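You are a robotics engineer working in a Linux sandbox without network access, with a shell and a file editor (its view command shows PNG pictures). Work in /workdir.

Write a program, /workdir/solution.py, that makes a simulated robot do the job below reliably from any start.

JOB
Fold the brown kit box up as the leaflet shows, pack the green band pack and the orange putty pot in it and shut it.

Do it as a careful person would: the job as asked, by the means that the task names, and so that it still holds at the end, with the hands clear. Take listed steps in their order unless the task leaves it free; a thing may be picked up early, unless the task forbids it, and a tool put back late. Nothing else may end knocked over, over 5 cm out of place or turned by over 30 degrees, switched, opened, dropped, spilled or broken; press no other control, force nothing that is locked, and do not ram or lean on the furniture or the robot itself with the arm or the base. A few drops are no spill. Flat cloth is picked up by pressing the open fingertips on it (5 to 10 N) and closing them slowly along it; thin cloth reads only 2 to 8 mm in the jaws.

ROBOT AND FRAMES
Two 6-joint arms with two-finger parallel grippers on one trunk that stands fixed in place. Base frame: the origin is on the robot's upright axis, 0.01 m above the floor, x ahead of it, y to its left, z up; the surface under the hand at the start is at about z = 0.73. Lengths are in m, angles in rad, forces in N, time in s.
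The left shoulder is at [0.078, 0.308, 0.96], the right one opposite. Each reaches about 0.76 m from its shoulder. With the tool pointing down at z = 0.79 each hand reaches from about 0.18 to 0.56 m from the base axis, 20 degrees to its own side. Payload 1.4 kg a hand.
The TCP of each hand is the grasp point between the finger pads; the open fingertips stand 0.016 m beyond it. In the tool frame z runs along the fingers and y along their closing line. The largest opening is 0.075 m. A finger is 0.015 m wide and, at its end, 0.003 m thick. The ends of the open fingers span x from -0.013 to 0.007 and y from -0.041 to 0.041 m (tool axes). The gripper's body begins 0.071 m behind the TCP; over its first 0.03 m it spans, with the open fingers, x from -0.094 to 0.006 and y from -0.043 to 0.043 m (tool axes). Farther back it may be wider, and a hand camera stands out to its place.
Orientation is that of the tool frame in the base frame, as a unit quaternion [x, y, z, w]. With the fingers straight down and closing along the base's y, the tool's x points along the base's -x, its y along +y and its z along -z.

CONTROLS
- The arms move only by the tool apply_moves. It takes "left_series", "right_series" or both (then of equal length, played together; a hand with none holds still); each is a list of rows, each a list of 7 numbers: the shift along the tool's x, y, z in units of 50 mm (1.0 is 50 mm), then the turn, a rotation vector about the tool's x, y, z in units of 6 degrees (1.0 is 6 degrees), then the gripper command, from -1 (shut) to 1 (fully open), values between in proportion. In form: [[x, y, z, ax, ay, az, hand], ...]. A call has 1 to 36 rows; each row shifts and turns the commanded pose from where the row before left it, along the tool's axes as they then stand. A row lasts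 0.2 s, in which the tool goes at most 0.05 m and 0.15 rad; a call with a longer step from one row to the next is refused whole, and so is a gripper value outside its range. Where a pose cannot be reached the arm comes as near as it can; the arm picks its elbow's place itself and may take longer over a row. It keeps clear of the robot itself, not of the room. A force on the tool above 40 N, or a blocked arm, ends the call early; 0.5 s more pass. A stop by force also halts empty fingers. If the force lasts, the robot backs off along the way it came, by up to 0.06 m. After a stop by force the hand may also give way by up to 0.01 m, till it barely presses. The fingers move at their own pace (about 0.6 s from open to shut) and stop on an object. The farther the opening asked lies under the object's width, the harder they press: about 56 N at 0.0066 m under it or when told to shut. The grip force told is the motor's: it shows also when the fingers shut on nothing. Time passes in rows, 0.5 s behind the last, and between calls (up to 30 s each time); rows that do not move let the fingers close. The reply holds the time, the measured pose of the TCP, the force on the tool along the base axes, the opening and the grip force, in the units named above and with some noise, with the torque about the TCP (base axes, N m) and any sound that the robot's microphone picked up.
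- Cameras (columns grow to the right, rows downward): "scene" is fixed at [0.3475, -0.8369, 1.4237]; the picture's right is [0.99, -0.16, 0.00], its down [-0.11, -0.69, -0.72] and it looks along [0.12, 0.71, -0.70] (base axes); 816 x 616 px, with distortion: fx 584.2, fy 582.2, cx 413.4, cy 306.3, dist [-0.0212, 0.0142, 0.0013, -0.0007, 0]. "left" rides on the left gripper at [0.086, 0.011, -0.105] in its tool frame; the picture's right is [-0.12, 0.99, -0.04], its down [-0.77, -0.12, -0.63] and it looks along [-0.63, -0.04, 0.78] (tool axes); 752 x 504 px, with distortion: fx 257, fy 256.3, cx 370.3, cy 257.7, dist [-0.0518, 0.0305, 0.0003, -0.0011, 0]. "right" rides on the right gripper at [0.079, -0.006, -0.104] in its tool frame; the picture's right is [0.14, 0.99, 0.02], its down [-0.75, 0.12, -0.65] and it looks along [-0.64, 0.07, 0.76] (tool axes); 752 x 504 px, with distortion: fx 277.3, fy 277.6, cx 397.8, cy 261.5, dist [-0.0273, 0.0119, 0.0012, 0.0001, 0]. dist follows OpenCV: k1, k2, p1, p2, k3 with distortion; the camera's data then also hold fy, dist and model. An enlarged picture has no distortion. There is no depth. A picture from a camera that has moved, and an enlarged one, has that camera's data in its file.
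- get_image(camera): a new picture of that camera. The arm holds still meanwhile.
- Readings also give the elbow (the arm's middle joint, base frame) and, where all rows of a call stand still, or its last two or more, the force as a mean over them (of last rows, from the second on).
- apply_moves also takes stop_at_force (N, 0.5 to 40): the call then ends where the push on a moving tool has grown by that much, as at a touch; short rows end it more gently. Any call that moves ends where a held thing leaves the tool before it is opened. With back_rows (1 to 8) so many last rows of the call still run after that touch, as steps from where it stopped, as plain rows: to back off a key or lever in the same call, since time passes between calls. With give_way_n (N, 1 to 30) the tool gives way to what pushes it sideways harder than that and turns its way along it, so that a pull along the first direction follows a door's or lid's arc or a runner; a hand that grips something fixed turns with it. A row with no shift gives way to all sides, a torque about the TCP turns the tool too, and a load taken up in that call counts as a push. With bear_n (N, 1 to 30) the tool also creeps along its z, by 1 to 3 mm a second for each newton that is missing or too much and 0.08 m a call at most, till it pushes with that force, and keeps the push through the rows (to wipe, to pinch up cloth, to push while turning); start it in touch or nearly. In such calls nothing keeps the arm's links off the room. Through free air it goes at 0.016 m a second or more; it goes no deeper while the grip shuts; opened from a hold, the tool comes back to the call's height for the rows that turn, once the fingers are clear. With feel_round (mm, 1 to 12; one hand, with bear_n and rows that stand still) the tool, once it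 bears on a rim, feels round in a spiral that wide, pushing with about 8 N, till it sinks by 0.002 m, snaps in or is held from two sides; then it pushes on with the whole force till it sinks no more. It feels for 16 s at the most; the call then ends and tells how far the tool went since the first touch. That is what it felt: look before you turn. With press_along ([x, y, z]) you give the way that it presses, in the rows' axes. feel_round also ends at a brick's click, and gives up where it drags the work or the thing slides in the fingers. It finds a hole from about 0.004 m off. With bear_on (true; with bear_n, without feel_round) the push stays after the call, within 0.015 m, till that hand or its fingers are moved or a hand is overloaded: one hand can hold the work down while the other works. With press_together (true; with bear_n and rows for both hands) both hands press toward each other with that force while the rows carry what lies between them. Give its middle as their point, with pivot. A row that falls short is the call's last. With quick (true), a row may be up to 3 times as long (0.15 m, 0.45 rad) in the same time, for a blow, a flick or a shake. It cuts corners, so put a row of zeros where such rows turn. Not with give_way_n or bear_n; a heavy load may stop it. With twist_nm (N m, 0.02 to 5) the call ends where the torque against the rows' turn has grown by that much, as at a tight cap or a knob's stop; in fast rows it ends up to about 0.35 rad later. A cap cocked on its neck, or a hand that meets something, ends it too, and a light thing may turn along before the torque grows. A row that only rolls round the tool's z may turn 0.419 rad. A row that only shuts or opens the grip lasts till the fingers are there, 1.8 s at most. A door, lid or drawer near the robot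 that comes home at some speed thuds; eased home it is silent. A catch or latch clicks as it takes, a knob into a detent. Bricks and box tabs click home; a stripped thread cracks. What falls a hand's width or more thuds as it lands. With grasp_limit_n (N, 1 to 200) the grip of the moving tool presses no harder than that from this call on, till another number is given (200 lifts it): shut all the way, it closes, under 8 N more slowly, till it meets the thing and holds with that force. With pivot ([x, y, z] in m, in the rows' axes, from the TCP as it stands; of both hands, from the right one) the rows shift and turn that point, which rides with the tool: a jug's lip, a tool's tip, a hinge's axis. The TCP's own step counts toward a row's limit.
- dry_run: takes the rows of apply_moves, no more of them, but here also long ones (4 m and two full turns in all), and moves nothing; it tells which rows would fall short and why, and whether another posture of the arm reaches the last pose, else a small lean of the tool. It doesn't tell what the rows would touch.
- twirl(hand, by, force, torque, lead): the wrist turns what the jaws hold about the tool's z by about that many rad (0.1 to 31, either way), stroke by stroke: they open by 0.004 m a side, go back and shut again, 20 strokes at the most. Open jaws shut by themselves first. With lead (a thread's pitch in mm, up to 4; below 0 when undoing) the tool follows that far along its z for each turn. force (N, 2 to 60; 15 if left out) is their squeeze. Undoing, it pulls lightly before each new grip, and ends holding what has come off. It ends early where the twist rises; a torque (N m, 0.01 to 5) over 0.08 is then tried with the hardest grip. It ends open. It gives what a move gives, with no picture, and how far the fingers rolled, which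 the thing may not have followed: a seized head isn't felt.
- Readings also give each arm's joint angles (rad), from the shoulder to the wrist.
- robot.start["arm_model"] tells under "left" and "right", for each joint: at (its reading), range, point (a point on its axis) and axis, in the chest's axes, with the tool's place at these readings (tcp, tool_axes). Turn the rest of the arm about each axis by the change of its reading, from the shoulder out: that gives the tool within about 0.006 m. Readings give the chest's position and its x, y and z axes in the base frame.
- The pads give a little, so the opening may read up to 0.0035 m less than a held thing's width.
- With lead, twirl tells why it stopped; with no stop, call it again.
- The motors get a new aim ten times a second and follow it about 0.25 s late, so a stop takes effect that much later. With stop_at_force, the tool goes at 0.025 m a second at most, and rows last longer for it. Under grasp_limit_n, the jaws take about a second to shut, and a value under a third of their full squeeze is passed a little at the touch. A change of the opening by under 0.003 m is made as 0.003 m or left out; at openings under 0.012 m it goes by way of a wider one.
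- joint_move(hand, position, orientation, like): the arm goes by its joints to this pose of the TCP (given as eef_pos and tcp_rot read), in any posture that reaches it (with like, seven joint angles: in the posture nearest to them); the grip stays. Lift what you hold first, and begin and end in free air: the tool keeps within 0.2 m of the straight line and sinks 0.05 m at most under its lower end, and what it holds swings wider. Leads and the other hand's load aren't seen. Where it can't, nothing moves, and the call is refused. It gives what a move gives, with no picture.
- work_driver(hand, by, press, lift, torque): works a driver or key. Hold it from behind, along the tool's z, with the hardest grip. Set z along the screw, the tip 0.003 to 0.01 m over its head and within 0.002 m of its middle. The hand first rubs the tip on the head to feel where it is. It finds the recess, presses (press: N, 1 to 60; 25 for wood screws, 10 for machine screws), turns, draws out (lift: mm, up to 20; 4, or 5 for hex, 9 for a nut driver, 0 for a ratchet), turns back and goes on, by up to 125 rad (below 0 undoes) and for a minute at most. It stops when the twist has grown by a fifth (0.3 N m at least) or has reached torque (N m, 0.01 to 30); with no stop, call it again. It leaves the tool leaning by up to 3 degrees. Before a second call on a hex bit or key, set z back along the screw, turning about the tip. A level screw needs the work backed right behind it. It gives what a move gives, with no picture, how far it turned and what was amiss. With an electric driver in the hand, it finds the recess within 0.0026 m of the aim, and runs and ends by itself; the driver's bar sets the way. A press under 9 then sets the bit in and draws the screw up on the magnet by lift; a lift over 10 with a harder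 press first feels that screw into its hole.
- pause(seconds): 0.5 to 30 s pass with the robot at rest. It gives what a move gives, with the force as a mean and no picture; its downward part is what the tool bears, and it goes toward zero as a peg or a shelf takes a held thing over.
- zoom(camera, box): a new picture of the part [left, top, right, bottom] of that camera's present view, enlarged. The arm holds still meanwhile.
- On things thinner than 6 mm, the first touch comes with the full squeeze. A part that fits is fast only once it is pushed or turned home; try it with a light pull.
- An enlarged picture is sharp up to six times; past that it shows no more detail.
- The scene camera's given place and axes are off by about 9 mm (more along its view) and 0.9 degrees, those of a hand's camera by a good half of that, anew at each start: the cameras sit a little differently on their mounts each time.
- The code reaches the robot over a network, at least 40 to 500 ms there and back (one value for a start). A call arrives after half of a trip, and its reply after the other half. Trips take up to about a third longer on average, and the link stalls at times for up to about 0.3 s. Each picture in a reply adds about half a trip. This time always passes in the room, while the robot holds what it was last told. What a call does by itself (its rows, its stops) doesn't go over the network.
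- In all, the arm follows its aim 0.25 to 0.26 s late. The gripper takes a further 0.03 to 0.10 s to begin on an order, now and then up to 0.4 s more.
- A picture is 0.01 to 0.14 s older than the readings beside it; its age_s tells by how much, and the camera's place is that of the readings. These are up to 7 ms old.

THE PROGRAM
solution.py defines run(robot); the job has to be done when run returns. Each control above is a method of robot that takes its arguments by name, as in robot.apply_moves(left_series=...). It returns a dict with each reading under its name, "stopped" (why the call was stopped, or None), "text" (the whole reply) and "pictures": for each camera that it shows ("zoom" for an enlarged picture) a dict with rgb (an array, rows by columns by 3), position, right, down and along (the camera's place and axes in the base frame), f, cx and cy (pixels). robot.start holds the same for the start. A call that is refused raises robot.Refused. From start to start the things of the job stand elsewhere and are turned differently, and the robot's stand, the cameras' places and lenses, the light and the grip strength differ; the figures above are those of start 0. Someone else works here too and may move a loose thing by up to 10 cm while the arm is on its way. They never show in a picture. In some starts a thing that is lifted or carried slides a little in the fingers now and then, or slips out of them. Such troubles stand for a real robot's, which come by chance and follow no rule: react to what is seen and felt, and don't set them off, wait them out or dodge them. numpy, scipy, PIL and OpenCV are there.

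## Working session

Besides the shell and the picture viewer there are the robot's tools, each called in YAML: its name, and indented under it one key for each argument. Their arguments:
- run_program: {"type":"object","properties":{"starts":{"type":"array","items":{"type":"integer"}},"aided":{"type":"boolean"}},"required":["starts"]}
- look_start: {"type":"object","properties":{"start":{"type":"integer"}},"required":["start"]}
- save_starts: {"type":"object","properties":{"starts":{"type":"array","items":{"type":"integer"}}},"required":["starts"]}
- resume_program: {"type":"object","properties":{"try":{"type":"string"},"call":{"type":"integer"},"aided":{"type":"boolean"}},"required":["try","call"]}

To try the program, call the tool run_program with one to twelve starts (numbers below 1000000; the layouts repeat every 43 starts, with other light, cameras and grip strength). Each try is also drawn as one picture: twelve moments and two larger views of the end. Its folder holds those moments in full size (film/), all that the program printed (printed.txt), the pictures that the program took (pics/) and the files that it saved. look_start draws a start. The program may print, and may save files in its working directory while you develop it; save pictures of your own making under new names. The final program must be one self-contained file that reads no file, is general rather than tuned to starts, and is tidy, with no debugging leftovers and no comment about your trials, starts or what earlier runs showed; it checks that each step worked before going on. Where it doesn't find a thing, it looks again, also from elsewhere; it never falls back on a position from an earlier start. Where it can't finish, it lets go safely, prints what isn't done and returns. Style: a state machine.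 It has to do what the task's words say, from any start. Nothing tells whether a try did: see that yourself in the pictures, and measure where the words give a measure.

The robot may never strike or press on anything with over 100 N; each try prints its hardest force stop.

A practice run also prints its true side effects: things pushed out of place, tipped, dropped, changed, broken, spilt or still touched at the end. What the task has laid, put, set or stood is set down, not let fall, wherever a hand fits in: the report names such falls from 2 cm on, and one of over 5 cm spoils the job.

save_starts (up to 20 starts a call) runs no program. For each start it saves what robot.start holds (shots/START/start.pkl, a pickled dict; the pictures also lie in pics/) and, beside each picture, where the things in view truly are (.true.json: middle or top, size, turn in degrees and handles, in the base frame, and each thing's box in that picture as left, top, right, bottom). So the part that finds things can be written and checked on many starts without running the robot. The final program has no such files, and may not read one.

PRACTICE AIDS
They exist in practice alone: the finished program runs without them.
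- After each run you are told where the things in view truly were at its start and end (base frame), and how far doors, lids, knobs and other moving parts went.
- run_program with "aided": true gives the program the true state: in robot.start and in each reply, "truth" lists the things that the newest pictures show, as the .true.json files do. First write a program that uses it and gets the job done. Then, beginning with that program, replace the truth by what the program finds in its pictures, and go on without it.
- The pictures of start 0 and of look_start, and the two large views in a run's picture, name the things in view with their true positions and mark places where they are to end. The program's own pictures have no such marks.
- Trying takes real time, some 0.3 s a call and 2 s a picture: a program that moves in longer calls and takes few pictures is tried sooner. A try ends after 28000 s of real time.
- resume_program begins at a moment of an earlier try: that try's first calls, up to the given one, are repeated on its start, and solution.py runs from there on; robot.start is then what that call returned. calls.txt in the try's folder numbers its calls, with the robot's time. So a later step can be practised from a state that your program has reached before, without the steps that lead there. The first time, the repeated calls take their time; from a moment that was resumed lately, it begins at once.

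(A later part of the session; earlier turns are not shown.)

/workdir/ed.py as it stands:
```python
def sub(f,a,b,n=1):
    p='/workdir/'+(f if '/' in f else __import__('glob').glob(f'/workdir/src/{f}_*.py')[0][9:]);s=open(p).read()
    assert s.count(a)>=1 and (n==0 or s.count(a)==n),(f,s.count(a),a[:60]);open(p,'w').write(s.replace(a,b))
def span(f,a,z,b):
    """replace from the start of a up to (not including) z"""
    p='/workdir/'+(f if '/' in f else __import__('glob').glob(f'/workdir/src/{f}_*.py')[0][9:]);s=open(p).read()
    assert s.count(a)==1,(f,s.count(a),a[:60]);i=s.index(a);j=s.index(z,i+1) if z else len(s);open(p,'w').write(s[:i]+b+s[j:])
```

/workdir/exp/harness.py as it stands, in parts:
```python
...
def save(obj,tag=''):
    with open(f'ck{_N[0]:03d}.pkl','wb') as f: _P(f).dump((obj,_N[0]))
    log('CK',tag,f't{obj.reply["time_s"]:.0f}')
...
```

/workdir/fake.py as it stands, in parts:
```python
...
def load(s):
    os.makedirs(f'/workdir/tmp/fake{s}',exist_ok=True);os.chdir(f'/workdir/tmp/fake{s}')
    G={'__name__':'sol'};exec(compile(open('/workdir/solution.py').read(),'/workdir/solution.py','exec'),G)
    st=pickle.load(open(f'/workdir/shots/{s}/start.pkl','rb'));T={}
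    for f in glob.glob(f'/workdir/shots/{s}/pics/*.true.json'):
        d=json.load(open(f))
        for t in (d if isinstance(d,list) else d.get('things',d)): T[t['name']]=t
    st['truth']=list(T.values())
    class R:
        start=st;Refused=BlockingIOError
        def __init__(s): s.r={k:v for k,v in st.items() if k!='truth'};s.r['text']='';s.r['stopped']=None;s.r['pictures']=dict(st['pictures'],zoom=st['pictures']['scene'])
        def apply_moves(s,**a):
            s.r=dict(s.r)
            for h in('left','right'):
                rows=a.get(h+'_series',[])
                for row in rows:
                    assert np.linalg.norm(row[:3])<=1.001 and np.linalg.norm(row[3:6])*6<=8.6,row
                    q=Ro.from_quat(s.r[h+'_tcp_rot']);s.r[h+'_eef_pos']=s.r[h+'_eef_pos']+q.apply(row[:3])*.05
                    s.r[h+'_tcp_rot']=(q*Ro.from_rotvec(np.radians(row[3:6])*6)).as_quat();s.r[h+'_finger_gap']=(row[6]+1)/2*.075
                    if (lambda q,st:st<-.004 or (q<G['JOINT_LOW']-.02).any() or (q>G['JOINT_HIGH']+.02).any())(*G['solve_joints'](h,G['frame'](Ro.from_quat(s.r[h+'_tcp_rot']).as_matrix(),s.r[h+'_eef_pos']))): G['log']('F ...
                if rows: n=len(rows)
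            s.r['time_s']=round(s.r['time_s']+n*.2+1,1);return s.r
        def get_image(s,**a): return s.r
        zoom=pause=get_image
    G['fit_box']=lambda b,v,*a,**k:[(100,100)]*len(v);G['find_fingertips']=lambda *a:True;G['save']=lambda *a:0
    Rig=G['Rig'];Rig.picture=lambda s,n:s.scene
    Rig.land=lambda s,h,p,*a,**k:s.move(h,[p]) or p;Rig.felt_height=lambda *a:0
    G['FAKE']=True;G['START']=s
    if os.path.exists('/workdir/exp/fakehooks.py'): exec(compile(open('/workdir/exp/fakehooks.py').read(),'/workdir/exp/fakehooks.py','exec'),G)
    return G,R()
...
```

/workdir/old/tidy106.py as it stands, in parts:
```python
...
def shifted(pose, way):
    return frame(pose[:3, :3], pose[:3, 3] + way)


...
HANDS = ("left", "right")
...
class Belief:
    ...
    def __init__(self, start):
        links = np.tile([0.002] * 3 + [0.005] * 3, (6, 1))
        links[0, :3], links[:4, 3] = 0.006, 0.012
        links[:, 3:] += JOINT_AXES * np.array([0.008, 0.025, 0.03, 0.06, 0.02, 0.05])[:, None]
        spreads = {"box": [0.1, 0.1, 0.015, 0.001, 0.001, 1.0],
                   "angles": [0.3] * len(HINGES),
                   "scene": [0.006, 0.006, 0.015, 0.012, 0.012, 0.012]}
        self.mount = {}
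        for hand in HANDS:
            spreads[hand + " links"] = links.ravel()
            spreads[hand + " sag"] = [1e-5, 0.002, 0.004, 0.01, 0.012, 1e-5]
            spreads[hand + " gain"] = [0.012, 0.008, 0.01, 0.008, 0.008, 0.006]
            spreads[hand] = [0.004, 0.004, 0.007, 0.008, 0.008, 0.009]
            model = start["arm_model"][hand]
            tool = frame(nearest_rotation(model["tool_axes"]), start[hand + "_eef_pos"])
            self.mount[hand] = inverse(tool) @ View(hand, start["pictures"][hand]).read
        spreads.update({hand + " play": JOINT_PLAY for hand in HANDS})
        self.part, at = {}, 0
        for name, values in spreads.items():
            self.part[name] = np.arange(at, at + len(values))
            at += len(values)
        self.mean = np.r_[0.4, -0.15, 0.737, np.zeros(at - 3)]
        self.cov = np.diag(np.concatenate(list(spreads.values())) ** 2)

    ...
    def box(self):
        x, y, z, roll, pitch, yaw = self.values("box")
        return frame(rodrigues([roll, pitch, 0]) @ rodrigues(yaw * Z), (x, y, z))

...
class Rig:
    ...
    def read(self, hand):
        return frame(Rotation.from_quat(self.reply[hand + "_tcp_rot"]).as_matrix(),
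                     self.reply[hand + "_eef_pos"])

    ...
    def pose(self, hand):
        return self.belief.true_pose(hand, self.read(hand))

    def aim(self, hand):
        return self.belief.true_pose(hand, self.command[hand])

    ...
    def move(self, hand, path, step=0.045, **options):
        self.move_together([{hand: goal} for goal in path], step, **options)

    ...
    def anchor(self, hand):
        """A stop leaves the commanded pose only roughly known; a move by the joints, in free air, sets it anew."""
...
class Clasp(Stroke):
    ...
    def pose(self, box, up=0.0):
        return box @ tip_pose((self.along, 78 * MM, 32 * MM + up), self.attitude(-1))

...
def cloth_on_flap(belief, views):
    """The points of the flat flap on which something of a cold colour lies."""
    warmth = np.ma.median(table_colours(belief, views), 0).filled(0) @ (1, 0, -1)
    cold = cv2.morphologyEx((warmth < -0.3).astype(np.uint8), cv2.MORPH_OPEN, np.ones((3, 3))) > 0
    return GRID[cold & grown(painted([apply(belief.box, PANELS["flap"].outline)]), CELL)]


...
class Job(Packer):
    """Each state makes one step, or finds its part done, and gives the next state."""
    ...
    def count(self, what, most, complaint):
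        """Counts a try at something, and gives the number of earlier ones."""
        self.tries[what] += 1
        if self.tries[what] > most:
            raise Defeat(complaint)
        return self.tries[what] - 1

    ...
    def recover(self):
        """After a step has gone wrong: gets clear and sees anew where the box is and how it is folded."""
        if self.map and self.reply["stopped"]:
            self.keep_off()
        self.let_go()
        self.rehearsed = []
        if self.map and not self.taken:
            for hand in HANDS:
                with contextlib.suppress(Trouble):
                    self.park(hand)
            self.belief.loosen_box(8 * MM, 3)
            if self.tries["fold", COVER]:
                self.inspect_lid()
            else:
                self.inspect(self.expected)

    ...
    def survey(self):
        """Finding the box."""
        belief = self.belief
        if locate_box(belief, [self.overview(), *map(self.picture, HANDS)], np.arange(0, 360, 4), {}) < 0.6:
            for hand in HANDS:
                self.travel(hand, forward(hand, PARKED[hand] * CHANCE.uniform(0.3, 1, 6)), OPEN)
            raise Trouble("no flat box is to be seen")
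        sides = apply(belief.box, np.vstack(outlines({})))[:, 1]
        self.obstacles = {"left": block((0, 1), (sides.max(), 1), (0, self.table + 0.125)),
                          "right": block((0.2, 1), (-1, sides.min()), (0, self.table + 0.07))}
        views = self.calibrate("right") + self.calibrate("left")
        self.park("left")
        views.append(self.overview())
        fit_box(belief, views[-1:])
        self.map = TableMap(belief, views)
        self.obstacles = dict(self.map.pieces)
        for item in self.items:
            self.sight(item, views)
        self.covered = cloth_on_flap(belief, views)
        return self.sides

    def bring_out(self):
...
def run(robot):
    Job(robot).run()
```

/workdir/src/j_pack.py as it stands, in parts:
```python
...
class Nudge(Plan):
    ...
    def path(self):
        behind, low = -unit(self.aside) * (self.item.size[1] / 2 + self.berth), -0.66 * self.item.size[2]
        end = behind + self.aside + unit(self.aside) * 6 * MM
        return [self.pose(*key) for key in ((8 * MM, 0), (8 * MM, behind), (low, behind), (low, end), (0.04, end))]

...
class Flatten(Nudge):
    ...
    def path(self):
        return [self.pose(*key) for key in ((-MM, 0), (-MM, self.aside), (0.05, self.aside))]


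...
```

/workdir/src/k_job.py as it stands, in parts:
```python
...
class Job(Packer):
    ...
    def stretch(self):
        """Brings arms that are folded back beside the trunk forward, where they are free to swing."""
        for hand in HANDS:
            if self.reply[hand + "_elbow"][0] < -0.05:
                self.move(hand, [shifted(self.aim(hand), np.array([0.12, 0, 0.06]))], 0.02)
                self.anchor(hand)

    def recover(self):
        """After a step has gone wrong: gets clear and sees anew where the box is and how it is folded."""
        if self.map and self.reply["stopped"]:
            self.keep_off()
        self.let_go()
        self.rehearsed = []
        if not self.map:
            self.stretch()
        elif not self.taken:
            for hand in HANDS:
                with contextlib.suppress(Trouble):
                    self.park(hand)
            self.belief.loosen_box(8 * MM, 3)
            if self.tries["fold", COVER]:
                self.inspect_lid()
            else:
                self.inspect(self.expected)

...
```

resume_program:
  try: "107_start112"
  call: 4

```text
start 112: the program ran to its end; ended at 14 s after 14 calls; force stops 0; side effects: none; picture: runs/112_start112/film.png
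truly, at the start (base frame, m): brown kit box middle [0.347, -0.038, 0.738], turned -150.0 degrees; green band pack middle [0.555, 0.166, 0.755], turned 102.0 degrees; brown kit box inside top [0.348, -0.039, 0.739], turned -150.0 degrees; orange putty pot middle [0.521, 0.071, 0.758], turned 143.0 degrees; suction unit middle [0.284, 0.302, 0.795], turned -177.0 degrees; brown kit box right lid wing middle [0.359, -0.278, 0.738], turned to 0.0 degrees (shut 90.0, open 0.0); brown kit box right back ear middle [0.297, -0.19, 0.738], turned to 0.0 degrees (shut 90.0, open 0.0); green lead middle [0.39, 0.403, 0.749]; electrotherapy board middle [0.39, 0.405, 0.741], turned -175.0 degrees; yellow lead middle [0.387, 0.434, 0.749]; black lead middle [0.385, 0.464, 0.749]; blue shorts middle [0.379, -0.494, 0.769], its own corners (two of the hem, then the upper outer ends) [[0.327, -0.49, 0.737], [0.344, -0.608, 0.737], [0.453, -0.612, 0.741], [0.466, -0.461, 0.739]], the middle of its top edge [0.404, -0.571, 0.737], 19% lying open; brown kit box right side middle [0.244, -0.096, 0.738], turned to 0.0 degrees (shut 90.0, open 0.0); brown kit box inner wall middle [0.264, 0.108, 0.738], turned to -0.0 degrees (shut 90.0, open 0.0); brown kit box lid middle [0.451, -0.222, 0.738], turned to 0.0 degrees (shut 90.0, open 0.0); red lead middle [0.382, 0.495, 0.749]
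truly, at the end (base frame, m): brown kit box middle [0.347, -0.038, 0.738], turned -150.0 degrees; green band pack middle [0.555, 0.166, 0.755], turned 102.0 degrees; brown kit box inside top [0.348, -0.039, 0.739], turned -150.0 degrees; orange putty pot middle [0.521, 0.071, 0.758], turned 143.0 degrees; brown kit box right lid wing middle [0.359, -0.278, 0.738], turned to 0.0 degrees (shut 90.0, open 0.0); brown kit box right back ear middle [0.297, -0.19, 0.738], turned to 0.0 degrees (shut 90.0, open 0.0); blue shorts middle [0.379, -0.494, 0.769], its own corners (two of the hem, then the upper outer ends) [[0.327, -0.49, 0.737], [0.344, -0.608, 0.737], [0.453, -0.612, 0.741], [0.466, -0.461, 0.739]], the middle of its top edge [0.404, -0.571, 0.737], 19% lying open; brown kit box right side middle [0.244, -0.096, 0.738], turned to 0.0 degrees (shut 90.0, open 0.0); brown kit box lid middle [0.451, -0.222, 0.738], turned to 0.0 degrees (shut 90.0, open 0.0); red plug middle [0.154, 0.476, 0.753], turned -84.0 degrees; brown kit box back wall middle [0.4, -0.132, 0.738], turned to -0.0 degrees (shut 90.0, open 0.0); blue plug middle [0.151, 0.507, 0.753], turned 94.0 degrees; suction unit middle [0.284, 0.302, 0.795], turned -177.0 degrees; red lead middle [0.382, 0.495, 0.749]; black lead middle [0.385, 0.464, 0.749]; blue lead middle [0.379, 0.527, 0.749]
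truly, parts that move: brown kit box right lid wing turns from 90 (shut) to 0 (open) degrees: 0 at the start, 0 to 0 on the way, 0 at the end; brown kit box right back ear turns from 90 (shut) to 0 (open) degrees: 0 at the start, 0 to 0 on the way, 0 at the end; brown kit box right side turns from 90 (shut) to 0 (open) degrees: 0 at the start, 0 to 0 on the way, 0 at the end; brown kit box inner wall turns from 90 (shut) to 0 (open) degrees: -0 at the start, -0 to -0 on the way, -0 at the end; brown kit box lid turns from 90 (shut) to 0 (open) degrees: 0 at the start, 0 to 0 on the way, 0 at the end; brown kit box back wall turns from 90 (shut) to 0 (open) degrees: -0 at the start, -0 to -0 on the way, -0 at the end; brown kit box lid flap turns from 90 (shut) to 0 (open) degrees: 0 at the start, 0 to 0 on the way, 0 at the end
t_joint angles: [-0.002, -0.314, 0.0, 2.379, 0.379, 1.576, -0.264]', 'left_elbow: [-0.0009, 0.3, 1.211]', 'right_eef_pos: [0.2401, -0.3136, 0.8722]', 'right_joint angles: [0.0, -0.901, 0.0, 2.864, 0.499, 1.581, -0.271]', 'right_elbow: [-0.127, -0.3, 1.124]', "right hand out of reach, approached as far as the arm can: row 1 (row 1: the arm would meet the robot's body; short by 0.019 m and 0.0 rad)"]
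apply_moves ['run', 'recover', 'stretch', 'move', 'move_together'] {'right_series': 7} None ['left_eef_pos: [0.3645, 0.3132, 0.9364]', 'left_joint angles: [-0.002, -0.314, 0.0, 2.379, 0.379, 1.576, -0.264]', 'left_elbow: [-0.0009, 0.3, 1.211]', 'right_eef_pos: [0.2401, -0.3136, 0.8722]', 'right_joint angles: [0.0, -0.901, 0.0, 2.864, 0.499, 1.581, -0.271]', 'right_elbow: [-0.127, -0.3, 1.124]', "right hand out of reach, approached as far as the arm can: row 1 (row 1: the arm would meet the robot's body; short by 0.019 m and 0.0 rad)"]
apply_moves ['run', 'recover', 'stretch', 'move', 'move_together'] {'right_series': 7} None ['left_eef_pos: [0.3645, 0.3132, 0.9364]', 'left_joint angles: [-0.002, -0.314, 0.0, 2.379, 0.379, 1.576, -0.264]', 'left_elbow: [-0.0009, 0.3, 1.211]', 'right_eef_pos: [0.2401, -0.3136, 0.8722]', 'right_joint angles: [0.0, -0.901, 0.0, 2.864, 0.499, 1.581, -0.271]', 'right_elbow: [-0.127, -0.3, 1.124]', "right hand out of reach, approached as far as the arm can: row 1 (row 1: the arm would meet the robot's body; short by 0.02 m and 0.0 rad)"]
Not done: finding the box, and all that follows it (a move was cut short).
apply_moves ['withdraw', 'park', 'travel', 'move', 'move_together'] {'left_series': 17} None ['left_eef_pos: [0.2663, 0.4757, 1.0023]', 'left_joint angles: [-0.7, -0.052, 0.0, 1.775, 1.182, 1.578, -0.01]', 'left_elbow: [0.065, 0.3038, 1.2241]', 'right_eef_pos: [0.2401, -0.3136, 0.8722]', 'right_joint angles: [0.0, -0.901, 0.0, 2.864, 0.499, 1.581, -0.271]', 'right_elbow: [-0.127, -0.3, 1.124]']
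apply_moves ['withdraw', 'park', 'travel', 'move', 'move_together'] {'right_series': 20} None ['left_eef_pos: [0.2643, 0.4738, 1.0021]', 'left_joint angles: [-0.7, -0.052, 0.0, 1.775, 1.194, 1.576, -0.01]', 'left_elbow: [0.065, 0.3038, 1.2241]', 'right_eef_pos: [0.2401, -0.3136, 0.8722]', 'right_joint angles: [0.0, -0.901, 0.0, 2.864, 0.499, 1.581, -0.271]', 'right_elbow: [-0.127, -0.3, 1.124]', "right hand out of reach, approached as far as the arm can: row 1 (row 1: the arm would meet the robot's body; short by 0.011 m and 0.052 rad)"]
```

```bash
cd /workdir && cp old/tidy110.py solution.py
```

```text
(no output)
```

```bash
cd /workdir && cat > solution.py <<'EOF'
import numpy as np
from scipy.spatial.transform import Rotation
def run(robot):
    r = robot.start
    for hand in ("right", "left"):
        R = Rotation.from_quat(r[hand + "_tcp_rot"]).as_matrix()
        s = 1 if hand == "left" else -1
        out = []
        for d in ((2,0,1),(1,0,0),(0,0,1),(1,0,2),(2,-s,1),(2,s,1),(0,-s,0),(0,s,0),(1,-s,1)):
            res = ""
            for L in (0.005, 0.02, 0.035, 0.049):
                v = R.T @ (np.array(d) / np.linalg.norm(d) * L) / 0.05
                t = robot.dry_run(**{hand + "_series": [[*map(float, v), 0, 0, 0, 1]] * 3})["text"]
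                res += "X" if "would meet" in t else "."
            out.append("%s%s" % (d, res))
        print(hand, out)
    for hand in ("right", "left"):
        try:
            q = robot.joint_move(hand=hand, position=(np.array(r[hand + "_eef_pos"]) + [0.12, 0, 0.06]).tolist(), orientation=list(r[hand + "_tcp_rot"]), like=list(r[hand + "_joint angles"]))
            print("joint_move", hand, q["stopped"], q[hand + "_eef_pos"], q[hand + "_joint angles"])
        except robot.Refused as e:
            print("refused", hand, e)
EOF
```

```text
(no output)
```

resume_program:
  try: "107_start112"
  call: 4

```text
start 112: the program ran to its end; ended at 9 s after 74 calls; force stops 0; side effects: none; picture: runs/113_start112/film.png
truly, at the start (base frame, m): brown kit box middle [0.347, -0.038, 0.738], turned -150.0 degrees; green band pack middle [0.555, 0.166, 0.755], turned 102.0 degrees; brown kit box inside top [0.348, -0.039, 0.739], turned -150.0 degrees; orange putty pot middle [0.521, 0.071, 0.758], turned 143.0 degrees; suction unit middle [0.284, 0.302, 0.795], turned -177.0 degrees; brown kit box right lid wing middle [0.359, -0.278, 0.738], turned to 0.0 degrees (shut 90.0, open 0.0); brown kit box right back ear middle [0.297, -0.19, 0.738], turned to 0.0 degrees (shut 90.0, open 0.0); green lead middle [0.39, 0.403, 0.749]; electrotherapy board middle [0.39, 0.405, 0.741], turned -175.0 degrees; yellow lead middle [0.387, 0.434, 0.749]; black lead middle [0.385, 0.464, 0.749]; blue shorts middle [0.379, -0.494, 0.769], its own corners (two of the hem, then the upper outer ends) [[0.327, -0.49, 0.737], [0.344, -0.608, 0.737], [0.453, -0.612, 0.741], [0.466, -0.461, 0.739]], the middle of its top edge [0.404, -0.571, 0.737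], 19% lying open; brown kit box right side middle [0.244, -0.096, 0.738], turned to 0.0 degrees (shut 90.0, open 0.0); brown kit box inner wall middle [0.264, 0.108, 0.738], turned to -0.0 degrees (shut 90.0, open 0.0); brown kit box lid middle [0.451, -0.222, 0.738], turned to 0.0 degrees (shut 90.0, open 0.0); red lead middle [0.382, 0.495, 0.749]
truly, at the end (base frame, m): brown kit box middle [0.347, -0.038, 0.738], turned -150.0 degrees; green band pack middle [0.555, 0.166, 0.755], turned 102.0 degrees; brown kit box inside top [0.348, -0.039, 0.739], turned -150.0 degrees; orange putty pot middle [0.521, 0.071, 0.758], turned 143.0 degrees; suction unit middle [0.284, 0.302, 0.795], turned -177.0 degrees; brown kit box right lid wing middle [0.359, -0.278, 0.738], turned to 0.0 degrees (shut 90.0, open 0.0); green lead middle [0.39, 0.403, 0.749]; electrotherapy board middle [0.39, 0.405, 0.741], turned -175.0 degrees; muscle stimulator middle [0.527, 0.326, 0.795], turned -175.0 degrees; yellow lead middle [0.387, 0.434, 0.749]; brown kit box lid middle [0.451, -0.222, 0.738], turned to 0.0 degrees (shut 90.0, open 0.0); brown kit box right back ear middle [0.297, -0.19, 0.738], turned to 0.0 degrees (shut 90.0, open 0.0); brown kit box lid flap middle [0.499, -0.307, 0.738], turned to 0.0 degrees (shut 90.0, open 0.0); black lead middle [0.385, 0.464, 0.749]; blue shorts middle [0.379, -0.494, 0.769], its own corners (two of the hem, then the upper outer ends) [[0.327, -0.49, 0.737], [0.344, -0.608, 0.737], [0.453, -0.612, 0.741], [0.466, -0.461, 0.739]], the middle of its top edge [0.404, -0.571, 0.737], 19% lying open; brown kit box back wall middle [0.4, -0.132, 0.738], turned to -0.0 degrees (shut 90.0, open 0.0)
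truly, parts that move: brown kit box right lid wing turns from 90 (shut) to 0 (open) degrees: 0 at the start, 0 to 0 on the way, 0 at the end; brown kit box right back ear turns from 90 (shut) to 0 (open) degrees: 0 at the start, 0 to 0 on the way, 0 at the end; brown kit box right side turns from 90 (shut) to 0 (open) degrees: 0 at the start, 0 to 0 on the way, 0 at the end; brown kit box inner wall turns from 90 (shut) to 0 (open) degrees: -0 at the start, -0 to -0 on the way, -0 at the end; brown kit box lid turns from 90 (shut) to 0 (open) degrees: 0 at the start, 0 to 0 on the way, 0 at the end; brown kit box lid flap turns from 90 (shut) to 0 (open) degrees: 0 at the start, 0 to 0 on the way, 0 at the end; brown kit box back wall turns from 90 (shut) to 0 (open) degrees: -0 at the start, -0 to -0 on the way, -0 at the end
right ['(2, 0, 1)XXXX', '(1, 0, 0)....', '(0, 0, 1)XXXX', '(1, 0, 2)XXXX', '(2, 1, 1)XXXX', '(2, -1, 1)....', '(0, 1, 0)XXXX', '(0, -1, 0)....', '(1, 1, 1)XXXX']
left ['(2, 0, 1)....', '(1, 0, 0)....', '(0, 0, 1)XXXX', '(1, 0, 2)XXXX', '(2, -1, 1)XXXX', '(2, 1, 1)....', '(0, -1, 0)XXXX', '(0, 1, 0)....', '(1, -1, 1)XXXX']
joint_move right None [0.3617, -0.3131, 0.9336] [0.002, -0.321, 0.0, 2.396, 0.372, 1.583, -0.265]
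joint_move left None [0.3609, 0.3128, 0.9332] [-0.002, -0.319, 0.0, 2.391, 0.379, 1.578, -0.257]
```

```bash
cd /workdir && cp old/tidy110.py solution.py && timeout 20 python3 - <<'EOF'
import glob,pickle
for f in sorted(glob.glob('shots/*/start.pkl'), key=lambda f:int(f.split('/')[1])):
    d=pickle.load(open(f,'rb'))
    if min(d['left_elbow'][0],d['right_elbow'][0])<0.0: print(f.split('/')[1], d['left_elbow'][0], d['right_elbow'][0], d['left_eef_pos'], d['right_eef_pos'])
EOF
```

```text
(no output)
```

```bash
cd /workdir && cat > tmp/f37.py <<'EOF'
from ed import *
sub('k', '''        for hand in HANDS:
            if self.reply[hand + "_elbow"][0] < -0.05:
                self.move(hand, [shifted(self.aim(hand), np.array([0.12, 0, 0.06]))], 0.02)
                self.anchor(hand)
''', '''        for hand in HANDS:
            ahead, aside, _ = self.reply[hand + "_elbow"]
            if ahead < -0.05:
                outward = np.sign(aside) * (0.1 if self.tries["survey"] else 0.07)
                self.move(hand, [shifted(self.aim(hand), np.array([0.12, outward, 0.06]))], 0.02)
                self.anchor(hand)
''')
sub('k', '''        if not self.map:
            self.stretch()
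        elif not self.taken:
''', '''        if self.map and not self.taken:
''')
sub('k', '''        """Finding the box."""
        belief = self.belief
''', '''        """Finding the box."""
        belief = self.belief
        self.stretch()
''')
EOF
PYTHONPATH=. python3 tmp/f37.py && python3 strip.py old/tidy114.py && python3 -m py_compile old/tidy114.py && diff old/tidy106.py old/tidy114.py
python3 - <<'EOF'
s=open('/workdir/old/tidy114.py').read()
old='''        self.covered = cloth_on_flap(belief, views)
        return self.sides
'''
assert s.count(old)==1
s=s.replace(old,'''        print("SURVEY OK", belief.box[:3,3], belief.yaw, [(i.name, None if i.pose is None else i.pose[:3,3]) for i in self.items], self.adrift, self.tries)
        return None
''')
s=s.replace('''    Job(robot).run()
''','''    robot.start["pictures"] = {c: robot.get_image(camera=c)["pictures"][c] for c in ("scene", "left", "right")}
    Job(robot).run()
''')
open('/workdir/solution.py','w').write(s)
EOF
(sleep 330; cp /workdir/old/tidy114.py /workdir/solution.py) >/dev/null 2>&1 &
```

```text
unused local stands {'box'}
unused local stands {'box'}
unused local stands {'box'}
unused local stands {'box'}
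3260 lines; 0 long
2723a2724,2725
>             if item.packed is not None:
>                 return None
2744c2746
<         del self.obstacles[item.name]
---
>         self.obstacles.pop(item.name, None)
2936a2939,2947
>     def stretch(self):
>         """Brings arms that are folded back beside the trunk forward, where they are free to swing."""
>         for hand in HANDS:
>             ahead, aside, _ = self.reply[hand + "_elbow"]
>             if ahead < -0.05:
>                 outward = np.sign(aside) * (0.1 if self.tries["survey"] else 0.07)
>                 self.move(hand, [shifted(self.aim(hand), np.array([0.12, outward, 0.06]))], 0.02)
>                 self.anchor(hand)
> 
3071a3083
>         self.stretch()
```

resume_program:
  try: "107_start112"
  call: 4

```text
start 112: the program ran to its end; ended at 52 s after 25 calls; force stops 0; side effects: none; picture: runs/114_start112/film.png
truly, at the start (base frame, m): brown kit box middle [0.347, -0.038, 0.738], turned -150.0 degrees; green band pack middle [0.555, 0.166, 0.755], turned 102.0 degrees; brown kit box inside top [0.348, -0.039, 0.739], turned -150.0 degrees; orange putty pot middle [0.521, 0.071, 0.758], turned 143.0 degrees; suction unit middle [0.284, 0.302, 0.795], turned -177.0 degrees; brown kit box right lid wing middle [0.359, -0.278, 0.738], turned to 0.0 degrees (shut 90.0, open 0.0); brown kit box right back ear middle [0.297, -0.19, 0.738], turned to 0.0 degrees (shut 90.0, open 0.0); green lead middle [0.39, 0.403, 0.749]; electrotherapy board middle [0.39, 0.405, 0.741], turned -175.0 degrees; yellow lead middle [0.387, 0.434, 0.749]; black lead middle [0.385, 0.464, 0.749]; blue shorts middle [0.379, -0.494, 0.769], its own corners (two of the hem, then the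 upper outer ends) [[0.327, -0.49, 0.737], [0.344, -0.608, 0.737], [0.453, -0.612, 0.741], [0.466, -0.461, 0.739]], the middle of its top edge [0.404, -0.571, 0.737], 19% lying open; brown kit box right side middle [0.244, -0.096, 0.738], turned to 0.0 degrees (shut 90.0, open 0.0); brown kit box inner wall middle [0.264, 0.108, 0.738], turned to -0.0 degrees (shut 90.0, open 0.0); brown kit box lid middle [0.451, -0.222, 0.738], turned to 0.0 degrees (shut 90.0, open 0.0); red lead middle [0.382, 0.495, 0.749]
truly, at the end (base frame, m): brown kit box middle [0.347, -0.038, 0.738], turned -150.0 degrees; green band pack middle [0.555, 0.166, 0.755], turned 102.0 degrees; brown kit box inside top [0.348, -0.039, 0.739], turned -150.0 degrees; orange putty pot middle [0.521, 0.071, 0.758], turned 143.0 degrees; blue shorts middle [0.379, -0.494, 0.769], its own corners (two of the hem, then the upper outer ends) [[0.327, -0.49, 0.737], [0.344, -0.608, 0.737], [0.453, -0.612, 0.741], [0.466, -0.461, 0.739]], the middle of its top edge [0.404, -0.571, 0.737], 19% lying open; suction unit middle [0.284, 0.302, 0.795], turned -177.0 degrees; red plug middle [0.154, 0.476, 0.753], turned -84.0 degrees; red lead middle [0.382, 0.495, 0.749]; blue plug middle [0.151, 0.507, 0.753], turned 94.0 degrees; blue lead middle [0.379, 0.527, 0.749]; electrotherapy board middle [0.39, 0.405, 0.741], turned -175.0 degrees; brown kit box right lid wing middle [0.359, -0.278, 0.738], turned to 0.0 degrees (shut 90.0, open 0.0); muscle stimulator middle [0.527, 0.326, 0.795], turned -175.0 degrees; brown kit box lid flap middle [0.499, -0.307, 0.738], turned to 0.0 degrees (shut 90.0, open 0.0); brown kit box right back ear middle [0.297, -0.19, 0.738], turned to 0.0 degrees (shut 90.0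, open 0.0); brown kit box lid middle [0.451, -0.222, 0.738], turned to 0.0 degrees (shut 90.0, open 0.0)
truly, parts that move: brown kit box right lid wing turns from 90 (shut) to 0 (open) degrees: 0 at the start, 0 to 0 on the way, 0 at the end; brown kit box right back ear turns from 90 (shut) to 0 (open) degrees: 0 at the start, 0 to 0 on the way, 0 at the end; brown kit box right side turns from 90 (shut) to 0 (open) degrees: 0 at the start, 0 to 0 on the way, 0 at the end; brown kit box inner wall turns from 90 (shut) to 0 (open) degrees: -0 at the start, -0 to -0 on the way, -0 at the end; brown kit box lid turns from 90 (shut) to 0 (open) degrees: 0 at the start, 0 to 0 on the way, 0 at the end; brown kit box lid flap turns from 90 (shut) to 0 (open) degrees: 0 at the start, 0 to 0 on the way, 0 at the end; brown kit box back wall turns from 90 (shut) to 0 (open) degrees: -0 at the start, -0 to -0 on the way, -0 at the end; brown kit box front wall turns from 90 (shut) to 0 (open) degrees: -0 at the start, -0 to -0 on the way, -0 at the end
SURVEY OK [ 0.34074815 -0.04282959  0.73931811] 29.085664304757668 [('green band pack', array([0.54696725, 0.16115356, 0.74612666])), ('orange putty pot', array([0.5193282 , 0.0639627 , 0.74606739]))] set() Counter()
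```

```bash
cd /workdir && cp old/tidy114.py solution.py && grep -n "print(\|open(" solution.py; rm -f tmp/m.png; python3 - <<'EOF'
import glob,os
from PIL import Image, ImageDraw
W=Image.new('RGB',(1920,1280))
i=0
for s in (71,72,73,105,129,130,158,174,177):
    fs=sorted([f for f in glob.glob('/workdir/runs/107_start%d/pics/*.png'%s) if 'scene' not in f and 'zoom' not in f], key=lambda f:int(os.path.basename(f).split('_')[0]))
    for f in fs[-2:]:
        im=Image.open(f).convert('RGB').resize((384,256)); ImageDraw.Draw(im).text((3,3),f[14:],fill='yellow'); W.paste(im,(i%5*384,i//5*256)); i+=1
W.crop((0,0,1920,1024)).save('/workdir/tmp/m.png')
EOF
```

```text
2893:            print("Not done: %s, and all that follows it (%s)." % (state.__doc__.lower().rstrip("."), defeat))
```

View /workdir/tmp/m.png

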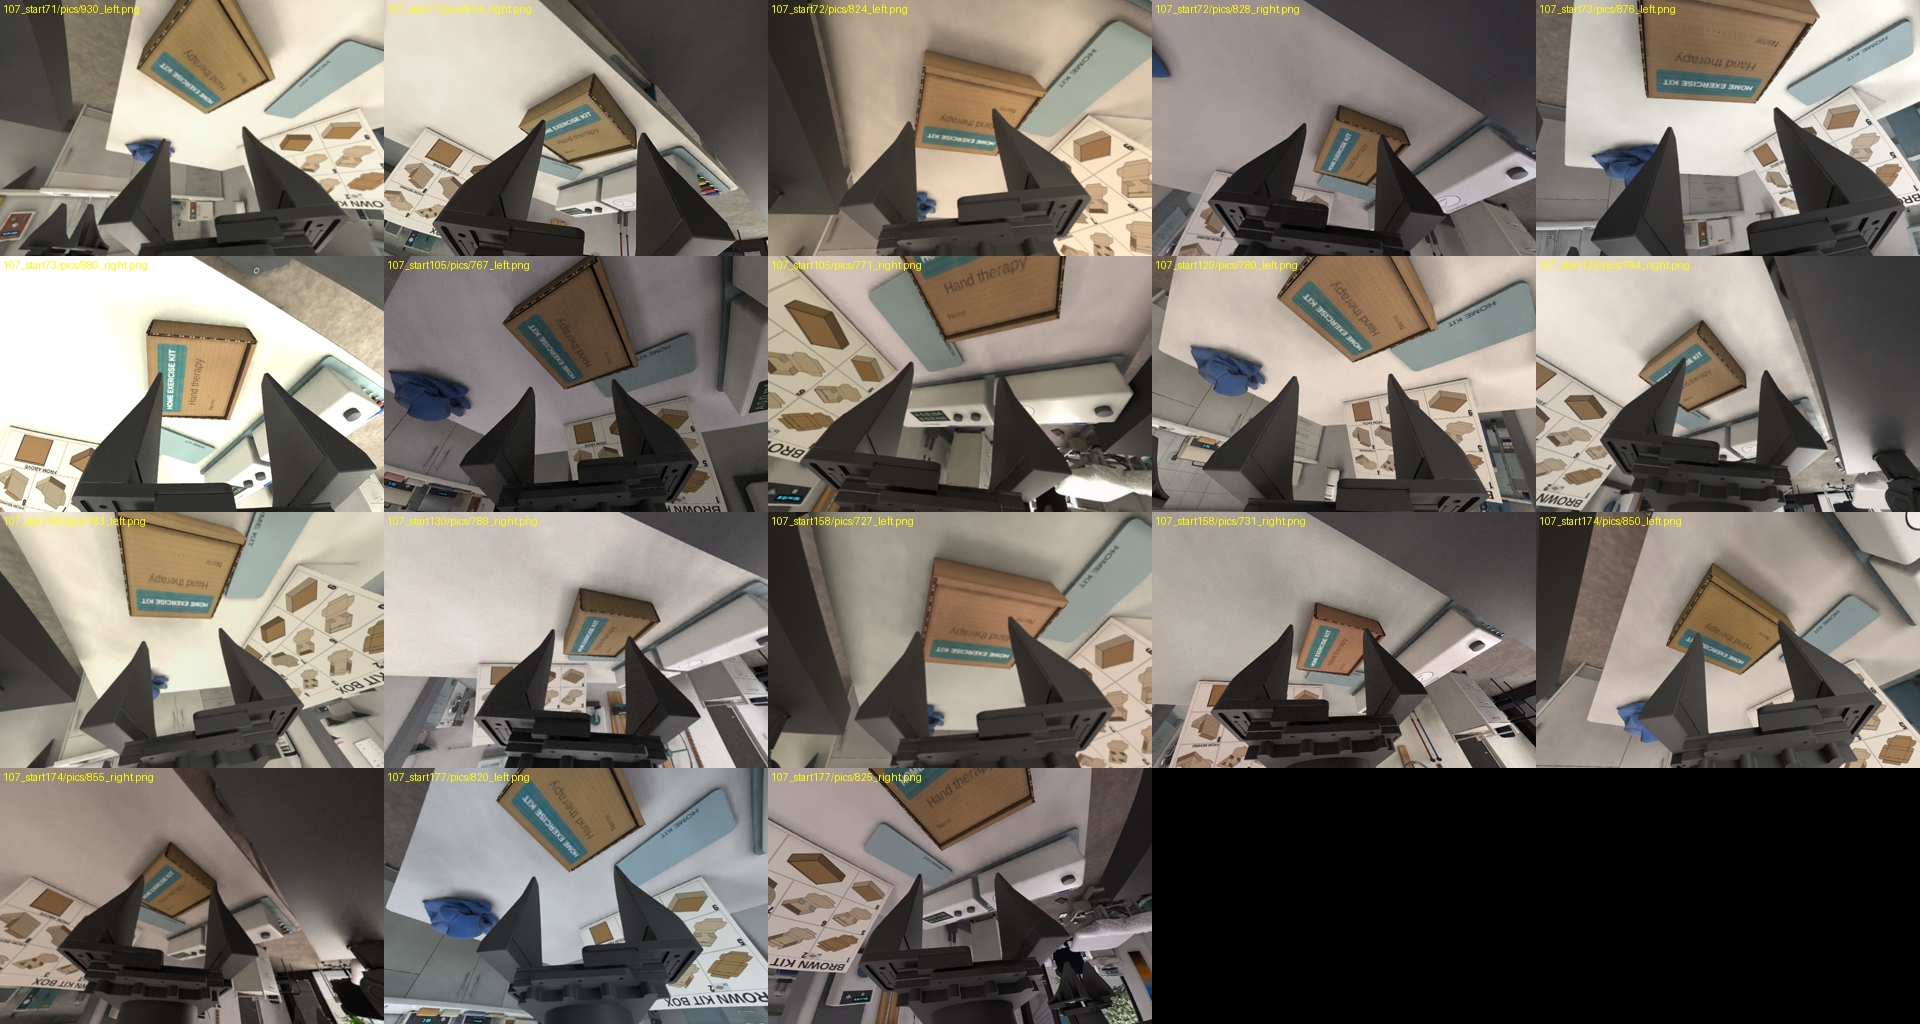

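```bash
cd /workdir && cmp solution.py old/tidy114.py && python3 -c "import runpy; print(callable(runpy.run_path('solution.py')['run']))" && grep -c "SURVEY OK\|MOVES OK\|truth" solution.py; tail -4 solution.py
```

```text
True
0


def run(robot):
    Job(robot).run()
```

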